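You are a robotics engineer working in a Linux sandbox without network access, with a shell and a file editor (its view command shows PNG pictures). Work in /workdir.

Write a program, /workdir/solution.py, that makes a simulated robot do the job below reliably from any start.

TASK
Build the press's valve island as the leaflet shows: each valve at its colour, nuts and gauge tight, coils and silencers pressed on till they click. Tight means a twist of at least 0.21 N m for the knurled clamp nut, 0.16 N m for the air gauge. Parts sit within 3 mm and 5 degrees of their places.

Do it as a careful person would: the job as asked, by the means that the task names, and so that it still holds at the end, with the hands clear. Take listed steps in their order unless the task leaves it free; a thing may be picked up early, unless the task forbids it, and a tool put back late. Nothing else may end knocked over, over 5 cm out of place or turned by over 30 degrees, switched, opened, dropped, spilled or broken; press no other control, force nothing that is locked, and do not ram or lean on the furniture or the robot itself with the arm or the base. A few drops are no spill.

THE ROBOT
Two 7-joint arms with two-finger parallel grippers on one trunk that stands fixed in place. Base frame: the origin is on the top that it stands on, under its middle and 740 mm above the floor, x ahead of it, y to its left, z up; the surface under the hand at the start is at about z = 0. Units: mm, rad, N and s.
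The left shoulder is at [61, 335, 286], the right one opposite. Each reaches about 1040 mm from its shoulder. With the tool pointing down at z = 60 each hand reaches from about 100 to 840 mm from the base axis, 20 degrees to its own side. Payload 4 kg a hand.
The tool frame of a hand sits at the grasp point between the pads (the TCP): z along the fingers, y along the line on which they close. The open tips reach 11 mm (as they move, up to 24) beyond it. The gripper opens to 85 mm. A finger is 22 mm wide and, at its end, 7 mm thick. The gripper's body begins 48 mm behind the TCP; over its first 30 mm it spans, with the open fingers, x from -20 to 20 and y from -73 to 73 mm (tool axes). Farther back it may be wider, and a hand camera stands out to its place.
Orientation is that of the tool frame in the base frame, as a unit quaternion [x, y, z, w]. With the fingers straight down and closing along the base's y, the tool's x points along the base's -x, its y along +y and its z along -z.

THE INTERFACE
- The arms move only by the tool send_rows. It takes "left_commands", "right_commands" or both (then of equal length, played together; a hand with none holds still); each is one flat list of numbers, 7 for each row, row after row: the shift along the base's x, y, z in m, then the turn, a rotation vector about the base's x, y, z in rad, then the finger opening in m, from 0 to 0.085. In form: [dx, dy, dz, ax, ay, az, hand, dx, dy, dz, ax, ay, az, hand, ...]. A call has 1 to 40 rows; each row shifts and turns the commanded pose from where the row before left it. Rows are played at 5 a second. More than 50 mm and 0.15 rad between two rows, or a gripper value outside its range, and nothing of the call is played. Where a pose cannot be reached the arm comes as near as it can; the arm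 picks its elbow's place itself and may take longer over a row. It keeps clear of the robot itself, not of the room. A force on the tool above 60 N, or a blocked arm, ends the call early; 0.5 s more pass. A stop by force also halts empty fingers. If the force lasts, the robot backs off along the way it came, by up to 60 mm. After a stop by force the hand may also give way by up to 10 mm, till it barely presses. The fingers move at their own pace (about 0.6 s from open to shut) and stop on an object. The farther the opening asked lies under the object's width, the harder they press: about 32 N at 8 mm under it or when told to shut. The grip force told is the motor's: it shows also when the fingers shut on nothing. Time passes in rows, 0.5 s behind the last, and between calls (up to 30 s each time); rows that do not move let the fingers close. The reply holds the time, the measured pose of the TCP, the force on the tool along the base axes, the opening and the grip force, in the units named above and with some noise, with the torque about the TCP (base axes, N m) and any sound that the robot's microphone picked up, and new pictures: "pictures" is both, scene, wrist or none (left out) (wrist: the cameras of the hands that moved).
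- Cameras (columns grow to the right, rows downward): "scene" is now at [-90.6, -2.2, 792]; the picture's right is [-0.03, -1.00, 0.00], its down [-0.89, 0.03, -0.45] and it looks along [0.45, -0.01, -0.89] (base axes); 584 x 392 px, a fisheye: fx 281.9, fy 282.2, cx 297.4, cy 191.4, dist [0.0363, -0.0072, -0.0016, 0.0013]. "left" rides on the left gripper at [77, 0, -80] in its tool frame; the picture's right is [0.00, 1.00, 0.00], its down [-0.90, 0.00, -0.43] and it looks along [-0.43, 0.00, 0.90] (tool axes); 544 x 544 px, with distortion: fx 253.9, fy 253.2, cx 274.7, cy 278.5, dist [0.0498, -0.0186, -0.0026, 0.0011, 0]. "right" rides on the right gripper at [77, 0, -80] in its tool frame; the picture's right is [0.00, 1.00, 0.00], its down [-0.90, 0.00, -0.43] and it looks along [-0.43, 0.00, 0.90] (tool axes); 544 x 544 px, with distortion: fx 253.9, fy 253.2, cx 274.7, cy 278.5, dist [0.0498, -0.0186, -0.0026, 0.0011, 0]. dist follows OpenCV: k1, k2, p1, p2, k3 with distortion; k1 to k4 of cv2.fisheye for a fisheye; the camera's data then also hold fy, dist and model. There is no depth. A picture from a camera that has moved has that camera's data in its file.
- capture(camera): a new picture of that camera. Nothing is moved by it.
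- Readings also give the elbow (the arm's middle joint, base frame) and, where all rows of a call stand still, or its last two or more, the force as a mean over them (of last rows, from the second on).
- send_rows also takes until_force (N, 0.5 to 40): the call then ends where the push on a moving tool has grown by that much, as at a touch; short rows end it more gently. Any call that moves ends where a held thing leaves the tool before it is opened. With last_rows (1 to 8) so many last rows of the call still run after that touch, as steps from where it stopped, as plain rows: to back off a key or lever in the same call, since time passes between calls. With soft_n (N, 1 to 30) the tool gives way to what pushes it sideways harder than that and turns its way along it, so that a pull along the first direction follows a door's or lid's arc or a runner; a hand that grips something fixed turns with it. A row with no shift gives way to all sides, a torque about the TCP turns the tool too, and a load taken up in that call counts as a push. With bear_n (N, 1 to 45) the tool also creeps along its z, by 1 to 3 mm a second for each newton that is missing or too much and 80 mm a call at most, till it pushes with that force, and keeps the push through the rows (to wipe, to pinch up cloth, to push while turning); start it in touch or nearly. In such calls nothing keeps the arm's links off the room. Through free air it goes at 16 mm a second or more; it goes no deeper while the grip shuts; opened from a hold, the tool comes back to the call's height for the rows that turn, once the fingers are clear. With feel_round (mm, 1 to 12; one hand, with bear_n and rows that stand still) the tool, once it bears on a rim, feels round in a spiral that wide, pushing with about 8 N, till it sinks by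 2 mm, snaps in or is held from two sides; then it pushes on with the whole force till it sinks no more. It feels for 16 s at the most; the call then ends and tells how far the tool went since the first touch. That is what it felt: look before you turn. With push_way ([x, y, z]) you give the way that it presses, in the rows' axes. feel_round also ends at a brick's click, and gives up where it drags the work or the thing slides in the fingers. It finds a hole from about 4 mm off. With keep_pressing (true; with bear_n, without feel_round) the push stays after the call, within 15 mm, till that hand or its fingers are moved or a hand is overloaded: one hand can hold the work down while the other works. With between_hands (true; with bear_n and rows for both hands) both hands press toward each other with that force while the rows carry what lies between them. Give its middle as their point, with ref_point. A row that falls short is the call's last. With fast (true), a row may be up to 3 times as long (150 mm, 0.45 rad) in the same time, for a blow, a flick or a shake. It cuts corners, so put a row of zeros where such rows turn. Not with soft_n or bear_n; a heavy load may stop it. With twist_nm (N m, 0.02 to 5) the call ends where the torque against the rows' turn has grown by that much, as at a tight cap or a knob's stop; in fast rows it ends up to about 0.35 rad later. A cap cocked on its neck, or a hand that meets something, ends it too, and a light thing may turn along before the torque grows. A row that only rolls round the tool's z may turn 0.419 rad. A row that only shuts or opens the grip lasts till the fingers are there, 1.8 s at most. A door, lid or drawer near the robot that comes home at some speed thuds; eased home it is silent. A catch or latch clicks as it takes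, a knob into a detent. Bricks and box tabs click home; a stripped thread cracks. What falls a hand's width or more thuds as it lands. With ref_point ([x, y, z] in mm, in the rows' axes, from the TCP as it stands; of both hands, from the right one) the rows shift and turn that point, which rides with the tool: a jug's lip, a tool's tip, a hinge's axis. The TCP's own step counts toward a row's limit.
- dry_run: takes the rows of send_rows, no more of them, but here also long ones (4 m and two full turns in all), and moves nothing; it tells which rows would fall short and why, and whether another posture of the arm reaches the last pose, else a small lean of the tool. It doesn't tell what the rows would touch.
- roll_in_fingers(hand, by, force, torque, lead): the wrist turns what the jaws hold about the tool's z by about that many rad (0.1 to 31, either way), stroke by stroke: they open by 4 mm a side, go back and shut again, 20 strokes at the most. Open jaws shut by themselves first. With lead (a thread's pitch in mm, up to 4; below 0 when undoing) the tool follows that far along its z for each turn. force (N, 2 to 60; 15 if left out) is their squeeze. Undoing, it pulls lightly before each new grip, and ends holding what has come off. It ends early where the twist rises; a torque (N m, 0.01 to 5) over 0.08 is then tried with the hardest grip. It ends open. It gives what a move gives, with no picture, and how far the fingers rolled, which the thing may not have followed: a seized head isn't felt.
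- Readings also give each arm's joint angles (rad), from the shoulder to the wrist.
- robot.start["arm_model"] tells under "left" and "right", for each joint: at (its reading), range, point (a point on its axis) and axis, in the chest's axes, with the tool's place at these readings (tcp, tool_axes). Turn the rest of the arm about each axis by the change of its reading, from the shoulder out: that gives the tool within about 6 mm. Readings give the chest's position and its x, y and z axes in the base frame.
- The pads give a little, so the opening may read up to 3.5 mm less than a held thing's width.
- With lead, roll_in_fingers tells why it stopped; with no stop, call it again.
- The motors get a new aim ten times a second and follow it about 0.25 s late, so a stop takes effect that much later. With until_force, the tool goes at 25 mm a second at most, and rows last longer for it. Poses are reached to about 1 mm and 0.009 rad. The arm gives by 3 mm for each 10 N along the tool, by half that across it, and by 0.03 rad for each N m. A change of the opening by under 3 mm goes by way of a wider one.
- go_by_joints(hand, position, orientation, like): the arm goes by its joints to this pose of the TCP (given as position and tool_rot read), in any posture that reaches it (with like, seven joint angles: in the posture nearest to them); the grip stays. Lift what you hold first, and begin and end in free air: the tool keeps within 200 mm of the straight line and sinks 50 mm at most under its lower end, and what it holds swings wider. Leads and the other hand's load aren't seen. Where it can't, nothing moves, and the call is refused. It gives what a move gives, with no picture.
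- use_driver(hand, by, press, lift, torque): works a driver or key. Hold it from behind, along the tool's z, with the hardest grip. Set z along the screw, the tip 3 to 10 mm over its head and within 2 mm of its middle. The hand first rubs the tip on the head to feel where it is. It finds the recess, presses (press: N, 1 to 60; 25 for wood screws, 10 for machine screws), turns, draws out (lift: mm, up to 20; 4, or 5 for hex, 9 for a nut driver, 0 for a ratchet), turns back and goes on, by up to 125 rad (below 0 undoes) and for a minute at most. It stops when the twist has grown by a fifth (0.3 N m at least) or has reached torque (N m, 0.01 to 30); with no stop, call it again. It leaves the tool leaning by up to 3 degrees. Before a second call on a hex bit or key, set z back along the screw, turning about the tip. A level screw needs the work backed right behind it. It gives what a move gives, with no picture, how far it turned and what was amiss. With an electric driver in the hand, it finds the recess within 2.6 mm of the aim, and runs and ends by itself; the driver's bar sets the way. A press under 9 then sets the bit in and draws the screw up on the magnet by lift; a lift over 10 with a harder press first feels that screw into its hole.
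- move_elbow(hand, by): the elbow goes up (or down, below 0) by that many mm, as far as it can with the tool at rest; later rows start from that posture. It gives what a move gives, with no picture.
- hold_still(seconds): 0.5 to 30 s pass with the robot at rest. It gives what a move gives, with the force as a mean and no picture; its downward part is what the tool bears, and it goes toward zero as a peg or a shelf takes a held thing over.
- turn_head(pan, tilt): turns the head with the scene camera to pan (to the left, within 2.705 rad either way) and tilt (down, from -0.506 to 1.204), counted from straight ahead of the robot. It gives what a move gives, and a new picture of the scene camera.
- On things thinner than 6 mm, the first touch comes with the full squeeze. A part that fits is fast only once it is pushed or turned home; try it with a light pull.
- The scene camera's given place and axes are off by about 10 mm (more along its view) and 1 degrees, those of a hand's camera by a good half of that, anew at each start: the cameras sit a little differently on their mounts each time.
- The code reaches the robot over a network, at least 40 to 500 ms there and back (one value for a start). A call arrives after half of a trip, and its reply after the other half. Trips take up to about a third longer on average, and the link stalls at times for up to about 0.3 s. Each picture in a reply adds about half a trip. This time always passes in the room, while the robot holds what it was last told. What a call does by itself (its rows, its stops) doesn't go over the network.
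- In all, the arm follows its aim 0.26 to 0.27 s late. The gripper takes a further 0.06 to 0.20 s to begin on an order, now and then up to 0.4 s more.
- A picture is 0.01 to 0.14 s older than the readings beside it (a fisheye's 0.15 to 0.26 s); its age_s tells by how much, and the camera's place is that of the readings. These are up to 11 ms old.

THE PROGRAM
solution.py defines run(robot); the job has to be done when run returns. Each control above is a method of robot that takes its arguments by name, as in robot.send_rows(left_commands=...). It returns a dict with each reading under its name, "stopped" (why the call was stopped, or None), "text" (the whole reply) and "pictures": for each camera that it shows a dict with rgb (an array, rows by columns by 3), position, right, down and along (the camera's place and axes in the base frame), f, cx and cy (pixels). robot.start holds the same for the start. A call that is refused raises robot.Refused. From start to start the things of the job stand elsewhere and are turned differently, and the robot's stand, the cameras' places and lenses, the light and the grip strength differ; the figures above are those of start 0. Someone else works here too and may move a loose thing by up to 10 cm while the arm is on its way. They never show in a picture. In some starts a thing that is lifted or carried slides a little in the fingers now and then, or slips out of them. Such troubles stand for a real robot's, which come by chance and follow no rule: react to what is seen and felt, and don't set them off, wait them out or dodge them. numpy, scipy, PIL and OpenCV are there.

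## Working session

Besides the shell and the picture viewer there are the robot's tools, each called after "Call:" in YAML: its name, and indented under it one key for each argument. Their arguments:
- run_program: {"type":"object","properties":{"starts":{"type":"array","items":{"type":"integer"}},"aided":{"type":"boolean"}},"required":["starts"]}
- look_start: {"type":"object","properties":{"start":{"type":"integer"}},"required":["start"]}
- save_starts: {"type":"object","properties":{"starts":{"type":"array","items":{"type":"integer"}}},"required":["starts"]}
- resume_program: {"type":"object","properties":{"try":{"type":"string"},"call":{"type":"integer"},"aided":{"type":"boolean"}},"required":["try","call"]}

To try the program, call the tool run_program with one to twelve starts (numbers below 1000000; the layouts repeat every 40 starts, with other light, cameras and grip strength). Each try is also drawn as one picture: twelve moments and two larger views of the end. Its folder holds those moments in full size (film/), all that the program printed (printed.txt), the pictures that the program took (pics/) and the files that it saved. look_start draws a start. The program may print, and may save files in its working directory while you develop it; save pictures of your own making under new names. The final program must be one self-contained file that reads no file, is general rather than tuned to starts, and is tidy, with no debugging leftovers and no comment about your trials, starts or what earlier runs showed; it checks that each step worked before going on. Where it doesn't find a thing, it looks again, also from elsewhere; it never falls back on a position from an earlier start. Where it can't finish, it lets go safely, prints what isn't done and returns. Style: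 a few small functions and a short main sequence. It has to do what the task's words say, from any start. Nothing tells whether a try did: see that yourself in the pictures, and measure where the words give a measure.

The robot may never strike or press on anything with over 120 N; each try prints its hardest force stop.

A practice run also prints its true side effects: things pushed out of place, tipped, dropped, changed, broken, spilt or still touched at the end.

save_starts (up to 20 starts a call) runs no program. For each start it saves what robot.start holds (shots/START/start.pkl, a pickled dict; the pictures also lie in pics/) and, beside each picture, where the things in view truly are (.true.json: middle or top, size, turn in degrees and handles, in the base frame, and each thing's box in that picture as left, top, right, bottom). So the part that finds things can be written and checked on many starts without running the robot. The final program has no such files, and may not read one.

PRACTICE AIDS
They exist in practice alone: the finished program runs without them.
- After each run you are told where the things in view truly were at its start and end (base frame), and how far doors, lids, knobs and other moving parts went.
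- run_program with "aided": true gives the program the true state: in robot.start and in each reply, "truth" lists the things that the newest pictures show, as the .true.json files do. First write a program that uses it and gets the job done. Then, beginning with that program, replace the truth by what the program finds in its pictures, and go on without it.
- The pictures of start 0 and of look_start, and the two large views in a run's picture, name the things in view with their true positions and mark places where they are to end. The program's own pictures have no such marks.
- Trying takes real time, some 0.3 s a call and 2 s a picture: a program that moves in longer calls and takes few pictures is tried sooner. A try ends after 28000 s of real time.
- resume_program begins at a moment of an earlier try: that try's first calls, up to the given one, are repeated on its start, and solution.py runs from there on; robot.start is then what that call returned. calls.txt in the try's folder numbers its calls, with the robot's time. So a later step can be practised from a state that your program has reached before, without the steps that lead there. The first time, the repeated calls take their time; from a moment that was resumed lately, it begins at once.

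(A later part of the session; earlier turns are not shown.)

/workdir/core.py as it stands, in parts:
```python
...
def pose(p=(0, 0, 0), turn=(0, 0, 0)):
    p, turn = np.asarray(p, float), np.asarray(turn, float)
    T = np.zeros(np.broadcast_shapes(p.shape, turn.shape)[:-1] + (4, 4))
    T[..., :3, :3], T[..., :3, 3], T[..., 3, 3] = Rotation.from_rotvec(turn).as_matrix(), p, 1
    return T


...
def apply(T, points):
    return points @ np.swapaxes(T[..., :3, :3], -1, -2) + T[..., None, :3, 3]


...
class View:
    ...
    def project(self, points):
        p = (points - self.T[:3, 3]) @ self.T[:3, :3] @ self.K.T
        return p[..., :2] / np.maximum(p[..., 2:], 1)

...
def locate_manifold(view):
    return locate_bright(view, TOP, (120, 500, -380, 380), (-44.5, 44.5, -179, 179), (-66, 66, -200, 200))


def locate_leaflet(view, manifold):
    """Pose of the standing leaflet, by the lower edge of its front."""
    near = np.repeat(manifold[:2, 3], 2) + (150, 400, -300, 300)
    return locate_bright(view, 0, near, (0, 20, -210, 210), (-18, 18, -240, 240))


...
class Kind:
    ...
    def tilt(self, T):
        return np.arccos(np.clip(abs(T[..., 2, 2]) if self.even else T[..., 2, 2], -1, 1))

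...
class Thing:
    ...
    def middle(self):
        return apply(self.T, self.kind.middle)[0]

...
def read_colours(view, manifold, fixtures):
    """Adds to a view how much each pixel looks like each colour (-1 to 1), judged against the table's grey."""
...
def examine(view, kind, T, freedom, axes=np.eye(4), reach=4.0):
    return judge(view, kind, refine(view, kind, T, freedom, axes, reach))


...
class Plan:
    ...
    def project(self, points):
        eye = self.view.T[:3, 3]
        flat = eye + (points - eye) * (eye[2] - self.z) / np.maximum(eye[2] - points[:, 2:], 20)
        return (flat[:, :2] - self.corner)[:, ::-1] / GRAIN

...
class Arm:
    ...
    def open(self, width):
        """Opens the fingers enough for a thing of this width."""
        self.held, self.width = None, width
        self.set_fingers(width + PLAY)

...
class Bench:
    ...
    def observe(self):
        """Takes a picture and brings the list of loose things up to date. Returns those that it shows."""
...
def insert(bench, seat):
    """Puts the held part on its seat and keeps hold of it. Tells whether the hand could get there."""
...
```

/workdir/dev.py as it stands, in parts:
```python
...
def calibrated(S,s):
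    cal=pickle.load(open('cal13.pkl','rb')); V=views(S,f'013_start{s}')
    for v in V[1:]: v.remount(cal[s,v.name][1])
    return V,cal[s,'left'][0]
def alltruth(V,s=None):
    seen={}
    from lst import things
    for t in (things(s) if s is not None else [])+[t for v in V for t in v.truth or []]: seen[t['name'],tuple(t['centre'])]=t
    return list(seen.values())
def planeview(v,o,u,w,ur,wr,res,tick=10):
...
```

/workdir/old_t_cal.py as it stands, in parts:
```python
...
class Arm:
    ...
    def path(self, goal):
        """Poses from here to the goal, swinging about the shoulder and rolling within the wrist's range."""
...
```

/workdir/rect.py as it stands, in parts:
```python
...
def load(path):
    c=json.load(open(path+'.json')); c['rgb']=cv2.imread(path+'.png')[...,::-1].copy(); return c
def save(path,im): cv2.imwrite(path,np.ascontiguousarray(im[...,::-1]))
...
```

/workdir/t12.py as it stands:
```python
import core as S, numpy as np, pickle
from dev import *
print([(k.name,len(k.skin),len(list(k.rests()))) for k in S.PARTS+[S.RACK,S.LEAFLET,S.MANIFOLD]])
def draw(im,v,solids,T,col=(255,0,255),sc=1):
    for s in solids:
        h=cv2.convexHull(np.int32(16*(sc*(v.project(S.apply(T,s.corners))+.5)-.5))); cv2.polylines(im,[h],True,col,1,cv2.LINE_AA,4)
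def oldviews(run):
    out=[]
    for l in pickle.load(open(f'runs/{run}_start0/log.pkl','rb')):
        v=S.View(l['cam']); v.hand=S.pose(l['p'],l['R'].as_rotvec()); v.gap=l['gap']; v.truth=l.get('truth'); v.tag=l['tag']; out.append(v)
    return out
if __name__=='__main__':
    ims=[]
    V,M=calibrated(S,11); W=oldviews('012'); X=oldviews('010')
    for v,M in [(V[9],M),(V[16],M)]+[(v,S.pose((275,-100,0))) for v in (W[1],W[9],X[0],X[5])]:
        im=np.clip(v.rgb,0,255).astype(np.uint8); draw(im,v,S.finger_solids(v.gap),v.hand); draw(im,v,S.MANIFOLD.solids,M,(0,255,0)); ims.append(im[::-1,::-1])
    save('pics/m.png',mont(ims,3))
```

```bash
cd /workdir && cat >> dev.py <<'E'
def draw(im,v,solids,T,col=(255,0,255),sc=1):
    import core as S
    for s in solids:
        h=cv2.convexHull(np.int32(16*(sc*(v.project(S.apply(T,s.corners))+.5)-.5))); cv2.polylines(im,[h],True,col,1,cv2.LINE_AA,4)
def colourmap(v):
    c=v.colours.clip(0,1); pal=np.array([[255,220,0],[255,0,0],[0,255,0],[0,0,255],[-90,-90,-90],[160,160,160]])
    return np.clip(90+c[...,:6]@pal-40*~v.free[...,None],0,255).astype(np.uint8)
def rgb8(v): return np.clip(v.rgb,0,255).astype(np.uint8)
def fakebench(S,s=0):
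    class R:
        start=pickle.load(open(f'shots/{s}/start.pkl','rb'))
    return S.Bench(R)
def tname(t): return t.kind.name.split()[-1]
def describe(t,TR):
    m=min(TR,key=lambda u:np.linalg.norm(np.array(u['centre'])-t.middle)); d=t.middle-m['centre']
    ok=all(w in m['name'] for w in t.kind.name.split()) and np.linalg.norm(d)<10 and abs(np.degrees(t.kind.tilt(t.T))-m['tilt'])<30
    yaw=np.degrees(np.arctan2(t.T[1,0],t.T[0,0])); per=360/t.kind.folds
    dy=(yaw-m['yaw']-(90 if 'bar' in m['name'] else 0)+per/2)%per-per/2
    txt='%s %s %s q%.2f g%.0f s%.2f t%.0f'%('  ' if ok or t.kind.name=='rack' else ' !',t.kind.name,t.middle.round(),t.quality,t.gain,t.shown,np.degrees(t.kind.tilt(t.T)))
    txt+=' %s'%d.round(1)+(' dyaw %.1f'%dy if t.kind.folds<3 else '') if ok else ' near: %s %.0f t%d'%(m['name'],np.linalg.norm(d),m['tilt'])
    return ok or t.kind.name=='rack',m,txt
E
cat > t13.py <<'E'
import core as S, numpy as np, pickle, time, sys
from dev import *
np.set_printoptions(suppress=True,linewidth=200)
def bench_for(s):
    V,M=calibrated(S,s); b=fakebench(S); m=S.locate_manifold(V[0]); b.leaflet=S.pose(-m[:3,3])@S.locate_leaflet(V[0],m); b.manifold=M
    return V,b
def see(b,v):
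    b.arm.T=v.hand; b.arm.look=lambda: v
    return b.observe()
if __name__=='__main__':
  if len(sys.argv)>2:
    s=int(sys.argv[1]); V,b=bench_for(s); TR=alltruth(V,s); ims=[]
    for i in map(int,sys.argv[2:]):
        v=V[i]; t0=time.time(); b.loose=[]; F=see(b,v); print('view',i,round(time.time()-t0,2)); im=rgb8(v)
        for t in F: print(describe(t,TR)[2]); draw(im,v,t.kind.solids,t.T)
        ims+=[im[::-1,::-1],colourmap(v)[::-1,::-1]]
    save('pics/m.png',mont(ims,4))
  else:
    for s in eval(sys.argv[1]):
        V,b=bench_for(s); TR=alltruth(V,s); ts=[]
        for i in (3,4,5,8,12,13,14,15,18):
            t0=time.time(); F=see(b,V[i]); ts.append(round(time.time()-t0,1))
            for t in F:
                ok,m,txt=describe(t,TR)
                if not ok: print('  view',i,txt)
        D=[describe(t,TR) for t in b.loose]
        print('start',s,ts,len(TR),'found',sum(d[0] for d in D),'missing',[(m['name'],m['centre'],m['tilt']) for m in TR if not any(d[0] and d[1] is m for d in D)])
        for d in D:
            if not d[0]: print('  final',d[2])
E
(python3 t13.py "(2,3,8,9)" > o1.txt 2>&1 & python3 t13.py "(10,11,19,21)" > o2.txt 2>&1; wait); cat o1.txt o2.txt
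```

```text
/workdir/core.py:317: RuntimeWarning: invalid value encountered in arccos
  angle = norm(step(a, b)[3:]) if self.folds < 24 else np.arccos(min(a[:3, 2] @ b[:3, 2], 1))
  view 4  ! silencer [ 368. -251.   24.] q0.64 g771 s1.00 t0 near: white silencer 78 t90
  view 4  ! coil [ 328. -170.   11.] q0.72 g829 s1.00 t90 near: white silencer 27 t90
  view 4  ! silencer [ 340. -289.    8.] q0.64 g673 s1.00 t90 near: white silencer 114 t90
  view 4  ! silencer [ 364. -278.    8.] q0.59 g660 s1.00 t90 near: white silencer 103 t90
  view 5  ! coil [ 258. -452.   16.] q0.97 g2321 s0.83 t180 near: black coil 10 t0
  view 5  ! silencer [ 356. -326.   28.] q0.68 g1245 s1.00 t0 near: black coil 151 t0
  view 5  ! silencer [ 342. -277.    8.] q0.62 g1006 s1.00 t90 near: white silencer 102 t90
  view 5  ! air gauge [ 355. -387.   28.] q0.88 g935 s0.12 t0 near: black coil 124 t0
  view 12  ! silencer [ 352. -408.    8.] q1.00 g481 s0.34 t90 near: black coil 109 t0
  view 13  ! air gauge [ 355. -384.   28.] q0.91 g1789 s1.00 t0 near: black coil 125 t0
  view 13  ! silencer [ 349. -317.   28.] q0.63 g437 s1.00 t0 near: black coil 143 t0
  view 13  ! silencer [ 349. -348.   28.] q0.55 g423 s1.00 t0 near: black coil 146 t0
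  view 14  ! air gauge [ 355. -384.   28.] q0.86 g3961 s1.00 t0 near: black coil 125 t0
  view 14  ! silencer [ 352. -319.   28.] q0.73 g543 s1.00 t0 near: white silencer 144 t90
start 2 [7.6, 8.2, 5.2, 3.2, 2.6, 5.1, 6.8, 8.3, 4.5] 16 found 17 missing []
  final  ! air gauge [ 355. -384.   28.] q0.86 g3961 s1.00 t0 near: black coil 125 t0
  final  ! silencer [ 352. -319.   28.] q0.73 g543 s1.00 t0 near: white silencer 144 t90
  view 4  ! air gauge [ 358. -238.   18.] q0.63 g1197 s1.00 t0 near: white silencer 92 t0
  view 12  ! silencer [ 351. -409.    8.] q1.00 g304 s0.23 t90 near: black coil 47 t0
  view 13  ! air gauge [ 452. -316.   18.] q0.96 g1934 s1.00 t0 near: white silencer 62 t0
  view 13  ! silencer [ 447. -214.   24.] q0.69 g581 s1.00 t0 near: white silencer 40 t0
  view 14  ! air gauge [ 453. -316.   18.] q0.78 g2868 s1.00 t0 near: white silencer 62 t0
  view 14  ! silencer [ 447. -213.   24.] q0.91 g407 s1.00 t0 near: white silencer 41 t0
  view 15  ! red valve [376. 256.  11.] q0.92 g4353 s1.00 t90 near: red valve 13 t0
  view 18  ! air gauge [ 453. -316.   18.] q0.92 g3972 s1.00 t0 near: white silencer 62 t0
  view 18  ! silencer [ 455. -225.    8.] q0.57 g693 s1.00 t90 near: white silencer 33 t0
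start 3 [4.8, 7.4, 5.9, 2.2, 3.0, 6.6, 8.6, 6.3, 7.2] 16 found 15 missing [('red valve', [374.0, 254.0, 24.0], 0), ('white silencer', [449.0, -254.0, 24.0], 0)]
  final  ! air gauge [ 453. -316.   18.] q0.92 g3972 s1.00 t0 near: white silencer 62 t0
  final  ! red valve [376. 256.  11.] q0.92 g4353 s1.00 t90 near: red valve 13 t0
  final  ! silencer [ 455. -225.    8.] q0.57 g693 s1.00 t90 near: white silencer 33 t0
  view 4  ! throttle plate [224. 160.   6.] q0.85 g1961 s1.00 t180 near: yellow valve 22 t0
  view 5  ! coil [ 104. -478.   11.] q0.97 g1560 s1.00 t90 near: black coil 10 t0
  view 5  ! silencer [ 247. -387.    8.] q0.64 g868 s1.00 t90 near: white silencer 23 t0
  view 12  ! clamp nut [ 370. -446.    7.] q0.94 g885 s1.00 t180 near: knurled clamp nut 1 t0
  view 13  ! silencer [ 303. -370.   28.] q0.65 g508 s1.00 t0 near: white silencer 55 t0
  view 13  ! coil [ 225. -489.   16.] q0.57 g464 s1.00 t0 near: air gauge 16 t180
  view 14  ! throttle plate [232. 173.  11.] q0.88 g2247 s1.00 t90 near: yellow valve 16 t0
  view 14  ! throttle plate [110. 187.   6.] q0.80 g1240 s1.00 t180 near: throttle plate 2 t0
start 8 [4.2, 5.6, 7.8, 2.3, 4.5, 6.9, 11.4, 6.2, 6.0] 19 found 16 missing [('white silencer', [248.0, -371.0, 24.0], 0), ('white silencer', [395.0, -315.0, 24.0], 0), ('air gauge', [210.0, -492.0, 18.0], 180), ('leaflet', [606.0, -177.0, 133.0], 0)]
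  final  ! coil [ 225. -489.   16.] q0.57 g464 s1.00 t0 near: air gauge 16 t180
  view 4  ! silencer [-24. 302.   8.] q0.66 g855 s0.48 t90 near: green valve 162 t0
  view 5  ! coil [ 128. -489.   11.] q0.96 g1785 s1.00 t90 near: black coil 7 t0
  view 5  ! air gauge [ 274. -435.   18.] q0.77 g1824 s0.45 t0 near: white silencer 16 t90
  view 5  ! coil [ 379. -350.   16.] q0.71 g549 s0.38 t180 near: knurled clamp nut 16 t0
  view 14  ! blue valve [252. 173.  24.] q0.72 g1099 s1.00 t0 near: blue valve 17 t0
  view 14  ! air gauge [ 313. -451.   18.] q0.67 g2740 s0.53 t0 near: white silencer 43 t90
  view 18  ! throttle plate [77. 87.  6.] q0.78 g829 s0.14 t0 near: throttle plate 24 t0
start 9 [3.8, 8.0, 7.3, 5.8, 3.1, 5.5, 6.4, 5.1, 5.5] 18 found 18 missing [('white silencer', [272.0, -499.0, 24.0], 0)]
  final  ! throttle plate [77. 87.  6.] q0.78 g829 s0.14 t0 near: throttle plate 24 t0
/workdir/core.py:317: RuntimeWarning: invalid value encountered in arccos
  angle = norm(step(a, b)[3:]) if self.folds < 24 else np.arccos(min(a[:3, 2] @ b[:3, 2], 1))
  view 3  ! throttle plate [188. 146.   6.] q0.86 g3105 s1.00 t180 near: yellow valve 24 t0
  view 4  ! throttle plate [330. 139.   6.] q0.87 g1324 s1.00 t180 near: throttle plate 2 t0
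  view 5  ! yellow valve [ 372. -387.   11.] q0.93 g1867 s0.17 t90 near: knurled clamp nut 21 t0
  view 12  ! air gauge [ 265. -622.   18.] q0.95 g1864 s1.00 t0 near: black coil 110 t0
  view 13  ! air gauge [ 265. -622.   18.] q0.69 g3986 s1.00 t0 near: black coil 110 t0
  view 13  ! silencer [ 303. -461.   28.] q0.61 g488 s1.00 t0 near: white silencer 59 t0
  view 14  ! green valve [405. 266.  24.] q0.61 g1001 s1.00 t0 near: green valve 13 t0
  view 14  ! silencer [256. -14.   8.] q0.62 g651 s1.00 t90 near: red valve 72 t0
  view 18  ! air gauge [ 264. -623.   18.] q0.92 g3684 s1.00 t0 near: black coil 110 t0
start 10 [5.0, 6.2, 8.3, 3.8, 5.4, 6.4, 7.3, 6.4, 5.6] 17 found 16 missing [('white silencer', [315.0, -280.0, 24.0], 0)]
  final  ! air gauge [ 264. -623.   18.] q0.92 g3684 s1.00 t0 near: black coil 110 t0
  view 3  ! throttle plate [501. 262.   6.] q0.83 g1913 s1.00 t180 near: yellow valve 20 t0
  view 3  ! coil [507. 283.  16.] q0.55 g324 s1.00 t0 near: yellow valve 18 t0
  view 4  ! silencer [ 350. -315.   28.] q0.57 g650 s1.00 t0 near: black coil 102 t0
  view 4  ! silencer [ 350. -286.   28.] q0.60 g632 s1.00 t0 near: black coil 85 t0
  view 4  ! yellow valve [381. 188.  28.] q0.68 g498 s1.00 t90 near: throttle plate 27 t0
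  view 5  ! air gauge [ 305. -323.   20.] q0.87 g2474 s1.00 t90 near: black coil 83 t0
  view 5  ! silencer [ 356. -272.   28.] q0.62 g856 s1.00 t0 near: black coil 85 t0
  view 5  ! yellow valve [ 501. -129.   11.] q0.86 g1735 s0.14 t90 near: knurled clamp nut 17 t0
  view 12  ! air gauge [ 360. -220.   20.] q0.88 g812 s0.24 t90 near: white silencer 50 t0
  view 12  ! throttle plate [ 473. -291.    6.] q0.93 g495 s0.25 t0 near: knurled clamp nut 20 t0
  view 13  ! air gauge [ 305. -324.   20.] q0.88 g1470 s1.00 t90 near: black coil 83 t0
  view 13  ! silencer [ 365. -194.    8.] q0.66 g761 s1.00 t90 near: white silencer 29 t0
  view 14  ! air gauge [ 305. -324.   20.] q0.85 g1909 s1.00 t90 near: black coil 83 t0
  view 14  ! air gauge [ 361. -242.   28.] q0.57 g1283 s1.00 t0 near: white silencer 73 t0
  view 14  ! silencer [ 352. -269.   28.] q0.77 g444 s1.00 t0 near: black coil 80 t0
  view 15  ! air gauge [ 304. -324.   20.] q0.80 g4702 s0.87 t90 near: black coil 83 t0
  view 15  ! silencer [ 388. -193.    8.] q0.85 g1022 s0.24 t90 near: white silencer 36 t0
  view 18  ! silencer [ 367. -224.    8.] q0.89 g581 s0.42 t90 near: white silencer 56 t0
  view 18  ! coil [ 345. -200.   11.] q1.00 g286 s0.35 t90 near: white silencer 39 t0
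start 11 [6.2, 6.9, 8.3, 0.9, 4.2, 5.9, 8.3, 8.7, 9.0] 16 found 16 missing [('white silencer', [366.0, -170.0, 24.0], 0)]
  final  ! air gauge [ 304. -324.   20.] q0.80 g4702 s0.87 t90 near: black coil 83 t0
  final  ! air gauge [ 361. -242.   28.] q0.57 g1283 s1.00 t0 near: white silencer 73 t0
  final  ! silencer [ 352. -269.   28.] q0.77 g444 s1.00 t0 near: black coil 80 t0
  final  ! silencer [ 367. -224.    8.] q0.89 g581 s0.42 t90 near: white silencer 56 t0
  final  ! coil [ 345. -200.   11.] q1.00 g286 s0.35 t90 near: white silencer 39 t0
  view 3  ! silencer [321.  85.   8.] q0.64 g150 s0.24 t90 near: white silencer 26 t0
  view 4  ! coil [ 334. -122.   11.] q0.71 g584 s1.00 t90 near: white silencer 20 t0
  view 4  ! throttle plate [ 470. -130.    6.] q0.99 g472 s0.22 t0 near: knurled clamp nut 25 t0
  view 5  ! throttle plate [ 476. -105.    6.] q0.80 g2620 s0.35 t0 near: knurled clamp nut 19 t0
  view 13  ! silencer [ 309. -207.    8.] q0.93 g496 s0.42 t90 near: air gauge 30 t0
start 19 [4.7, 6.7, 6.0, 4.9, 0.9, 5.0, 7.4, 5.3, 6.0] 19 found 15 missing [('green valve', [99.0, 681.0, 24.0], 0), ('throttle plate', [68.0, 612.0, 6.0], 0), ('throttle plate', [200.0, 688.0, 6.0], 0), ('white silencer', [341.0, 80.0, 24.0], 0), ('leaflet', [589.0, 179.0, 133.0], 0)]
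  view 4  ! silencer [ 369. -125.    8.] q0.64 g757 s1.00 t90 near: white silencer 29 t0
  view 4  ! silencer [-14. 300.   8.] q0.60 g717 s0.45 t90 near: throttle plate 197 t0
  view 12  ! silencer [ 348. -231.    8.] q0.64 g650 s0.77 t90 near: white silencer 94 t0
  view 13  ! silencer [ 379. -142.    8.] q0.74 g671 s1.00 t90 near: white silencer 17 t0
  view 13  ! silencer [ 344. -241.    8.] q0.57 g527 s1.00 t90 near: black coil 99 t0
  view 14  ! silencer [ 374. -146.    8.] q0.56 g444 s1.00 t90 near: white silencer 18 t0
  view 14  ! silencer [ 353. -117.   28.] q0.61 g364 s1.00 t0 near: white silencer 41 t0
  view 15  ! coil [ 393. -144.   11.] q0.79 g623 s0.24 t90 near: white silencer 17 t0
start 21 [5.7, 6.4, 5.2, 3.6, 1.1, 4.4, 4.2, 5.7, 5.6] 18 found 17 missing [('white silencer', [468.0, -29.0, 24.0], 0)]
```

```bash
cd /workdir && cat > t15.py <<'E'
import core as S, numpy as np, sys
from dev import *
from t13 import bench_for
np.set_printoptions(suppress=True,linewidth=200)
def crop(v,p,r=32,sc=3,things=()):
    c=v.project(np.array([p],float))[0].round().astype(int); out=[]
    for k,im in enumerate((rgb8(v),colourmap(v))):
        im=cv2.resize(im,None,fx=sc,fy=sc,interpolation=cv2.INTER_CUBIC)
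        if k==1:
            for t in things: draw(im,v,t.kind.solids,t.T,sc=sc)
        out.append(cv2.getRectSubPix(im,(2*r*sc,2*r*sc),(float(c[0]*sc),float(c[1]*sc)))[::-1,::-1])
    return np.concatenate(out,0)
if __name__=='__main__':
  ims=[]
  for s,i,p in [(2,14,(352,-319,4)),(2,13,(352,-319,4)),(3,14,(449,-254,0)),(3,18,(449,-254,0)),(8,13,(248,-371,0)),(8,14,(395,-315,0)),(9,13,(272,-499,0)),(9,12,(272,-499,0)),(10,14,(315,-280,0)),(11,14,(366,-170,0)),(11,14,(352,-269,4)),(19,14,(341,80,0)),(21,14,(468,-29,0)),(21,14,(385,-155,0)),(21,13,(385,-155,0)),(19,13,(385,-155,0))]:
    V,b=bench_for(s); v=S.read_colours(V[i],b.manifold,b.fixtures); t=S.examine(v,S.SILENCER,S.pose(p),S.ON_TABLE); print(s,i,t.middle.round(),round(t.quality,2),round(t.gain)); ims.append(crop(v,np.add(p,(0,0,24)),things=[t]))
  save('pics/m.png',mont(ims,8))
E
python3 t15.py
```

```text
2 14 [ 352. -318.   28.] 0.71 515
2 13 [ 349. -317.   28.] 0.62 422
3 14 [ 448. -254.   24.] 1.0 470
3 18 [ 449. -253.   24.] 0.35 374
8 13 [ 249. -373.   24.] 0.58 492
8 14 [ 395. -314.   24.] 0.56 341
9 13 [ 274. -499.   24.] 0.45 269
9 12 [ 273. -499.   24.] 0.81 600
10 14 [ 317. -280.   24.] 0.55 367
11 14 [ 366. -171.   24.] 0.41 182
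11 14 [ 347. -271.   27.] 0.59 316
19 14 [341.  80.  24.] 0.59 527
21 14 [467. -29.  24.] 0.78 596
21 14 [ 381. -145.   24.] 0.75 365
21 13 [ 380. -147.   24.] 0.82 736
19 13 [ 385. -155.   24.] 0.0 -1220
```

View /workdir/pics/m.png

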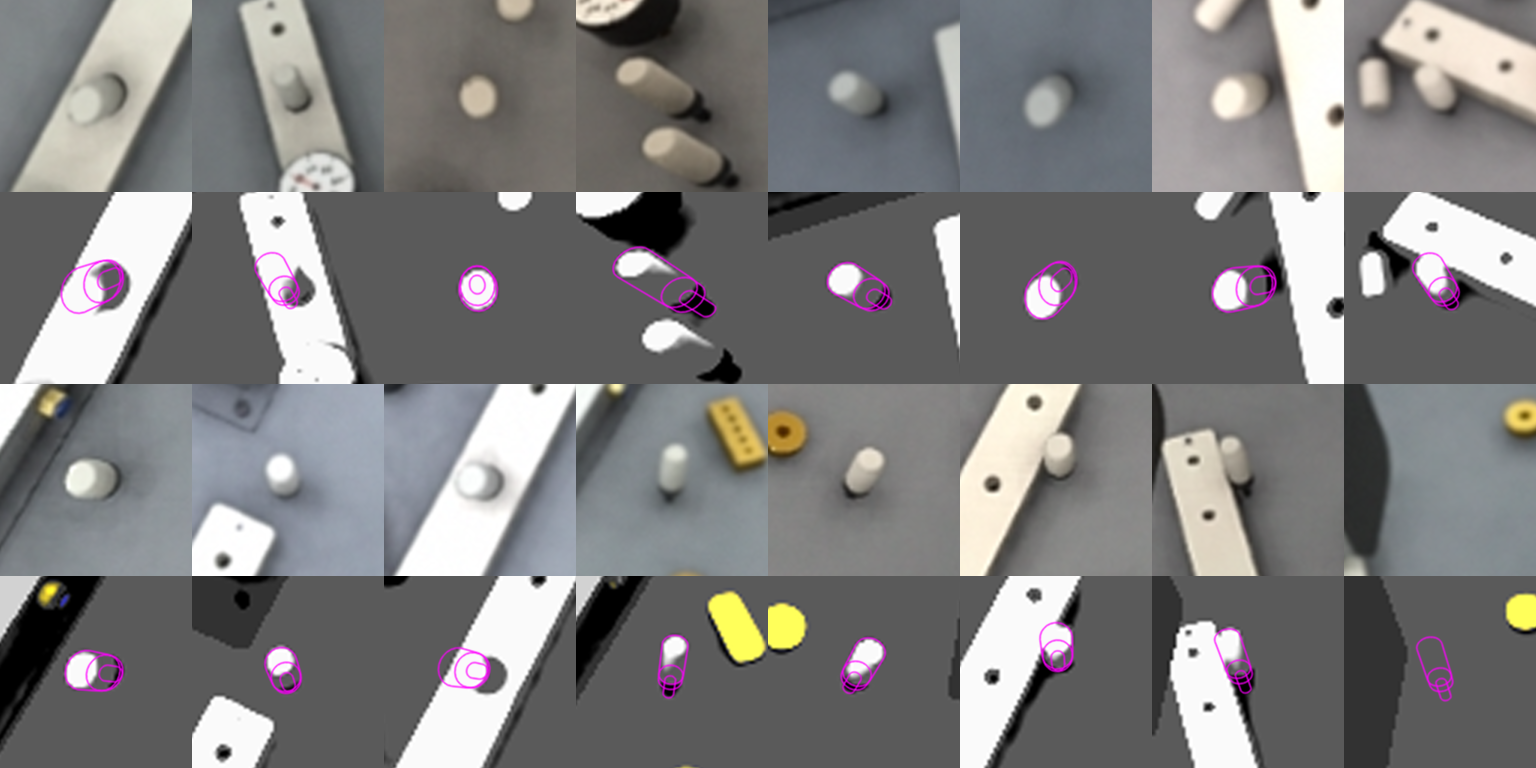

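```bash
cd /workdir && cat > t16.py <<'E'
import core as S, cProfile, pstats
from t13 import *
V,b=bench_for(2)
pr=cProfile.Profile(); pr.enable()
for i in (13,14): see(b,V[i])
pr.disable(); pstats.Stats(pr).sort_stats('tottime').print_stats(16); pstats.Stats(pr).sort_stats('cumtime').print_stats(16)
E
python3 t16.py 2>&1 | grep -v "^$" | cut -c1-150; python3 - <<'E'
import sys; sys.path.insert(0,'/workdir')
import os; os.chdir('/workdir')
import core as S
from dev import *
from t12 import oldviews
W=oldviews('012'); print([(i,v.tag) for i,v in enumerate(W)])
ims=[rgb8(W[i])[::-1,::-1] for i in (8,9,10,11)]
V,M=calibrated(S,3)
ims+= [planeview(V[14],M[:3,3]+(80,-335,18),(0,-1,0),(1,0,0),(-100,100),(-30,30),0.37)]
save('pics/m.png',mont(ims,3))
E
```

```text
/workdir/core.py:317: RuntimeWarning: invalid value encountered in arccos
  angle = norm(step(a, b)[3:]) if self.folds < 24 else np.arccos(min(a[:3, 2] @ b[:3, 2], 1))
         1595359 function calls (1595150 primitive calls) in 9.507 seconds
   Ordered by: internal time
   List reduced from 281 to 16 due to restriction <16>
   ncalls  tottime  percall  cumtime  percall filename:lineno(function)
     3234    3.026    0.001    3.026    0.001 {matchTemplate}
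    19289    0.433    0.000    0.433    0.000 /workdir/core.py:558(project)
     3234    0.415    0.000    5.224    0.002 /workdir/core.py:574(slide)
    29983    0.334    0.000    0.429    0.000 /workdir/core.py:44(apply)
    55301    0.324    0.000    0.324    0.000 {method 'reduce' of 'numpy.ufunc' objects}
      772    0.289    0.000    1.303    0.002 /workdir/core.py:458(outline)
      146    0.277    0.002    0.277    0.002 {GaussianBlur}
     3234    0.242    0.000    0.242    0.000 {warpAffine}
     8641    0.235    0.000    0.346    0.000 /workdir/core.py:29(pose)
      155    0.219    0.001    2.035    0.013 /workdir/core.py:496(refine)
     8184    0.194    0.000    0.194    0.000 /workdir/core.py:93(project)
     4187    0.189    0.000    1.294    0.000 /workdir/core.py:403(paint)
      138    0.186    0.001    0.186    0.001 {connectedComponentsWithStats}
      154    0.183    0.001    0.183    0.001 {method 'nonzero' of 'numpy.ndarray' objects}
    18845    0.145    0.000    0.145    0.000 {convexHull}
         1595359 function calls (1595150 primitive calls) in 9.507 seconds
   Ordered by: cumulative time
   List reduced from 281 to 16 due to restriction <16>
   ncalls  tottime  percall  cumtime  percall filename:lineno(function)
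        2    0.000    0.000    9.507    4.754 /workdir/t13.py:7(see)
        2    0.002    0.001    9.507    4.754 /workdir/core.py:907(observe)
        2    0.004    0.002    8.694    4.347 /workdir/core.py:609(things)
       21    0.081    0.004    8.169    0.389 /workdir/core.py:587(explain)
     3234    0.415    0.000    5.224    0.002 /workdir/core.py:574(slide)
     3234    3.026    0.001    3.026    0.001 {matchTemplate}
      155    0.001    0.000    2.645    0.017 /workdir/core.py:541(examine)
      155    0.219    0.001    2.035    0.013 /workdir/core.py:496(refine)
      772    0.289    0.000    1.303    0.002 /workdir/core.py:458(outline)
     4187    0.189    0.000    1.294    0.000 /workdir/core.py:403(paint)
      155    0.036    0.000    0.609    0.004 /workdir/core.py:524(judge)
       23    0.027    0.001    0.476    0.021 /workdir/core.py:563(patches)
    19289    0.433    0.000    0.433    0.000 /workdir/core.py:558(project)
    29983    0.334    0.000    0.429    0.000 /workdir/core.py:44(apply)
  894/685    0.002    0.000    0.417    0.001 {built-in method builtins.any}
     2052    0.006    0.000    0.396    0.000 /workdir/core.py:599(<genexpr>)Traceback (most recent call last):
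  File "<stdin>", line 5, in <module>
  File "/workdir/t12.py", line 3, in <module>
    print([(k.name,len(k.skin),len(list(k.rests()))) for k in S.PARTS+[S.RACK,S.LEAFLET,S.MANIFOLD]])
                       ^^^^^^
AttributeError: 'Kind' object has no attribute 'skin'
```

View /workdir/pics/m.png

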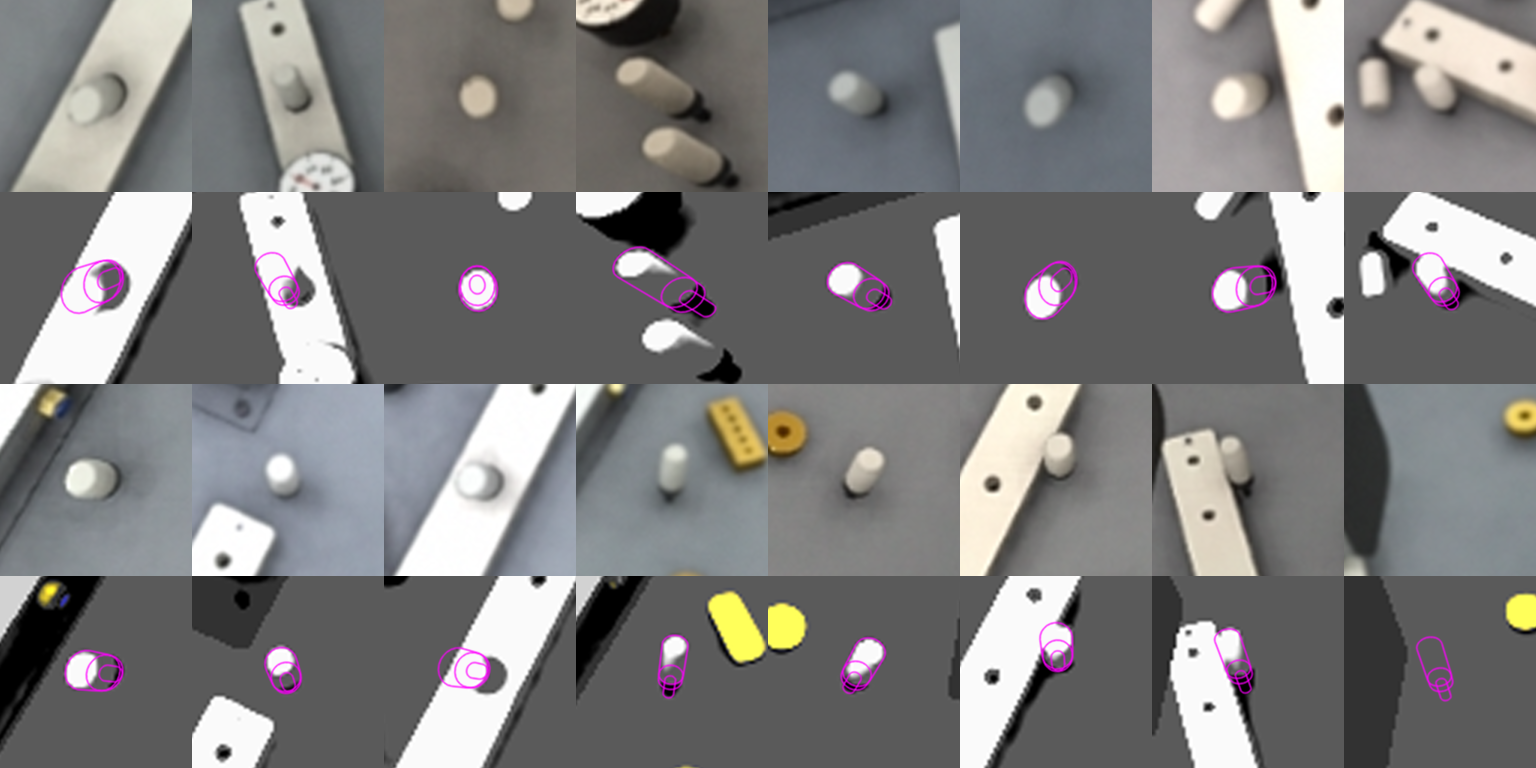

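```bash
cd /workdir && sed -i '3d' t12.py && python3 - <<'E'
import core as S
from dev import *
from t12 import oldviews
W=oldviews('012'); print([(i,v.tag) for i,v in enumerate(W)])
ims=[rgb8(W[i])[::-1,::-1] for i in (10,11,12,13) if i<len(W)]
V,M=calibrated(S,3)
ims+= [planeview(V[14],M[:3,3]+(80,-335,18),(0,-1,0),(1,0,0),(-100,100),(-30,30),0.37,20)]
save('pics/m.png',mont(ims,3))
E
```

```text
[(0, 'pre'), (1, 'held'), (2, 'above'), (3, 'end'), (4, 'find'), (5, 'pre'), (6, 'held'), (7, 'show'), (8, 'nut'), (9, 'above'), (10, 'end'), (11, 'find'), (12, 'pre'), (13, 'held'), (14, 'above'), (15, 'end'), (16, 'find')]
```

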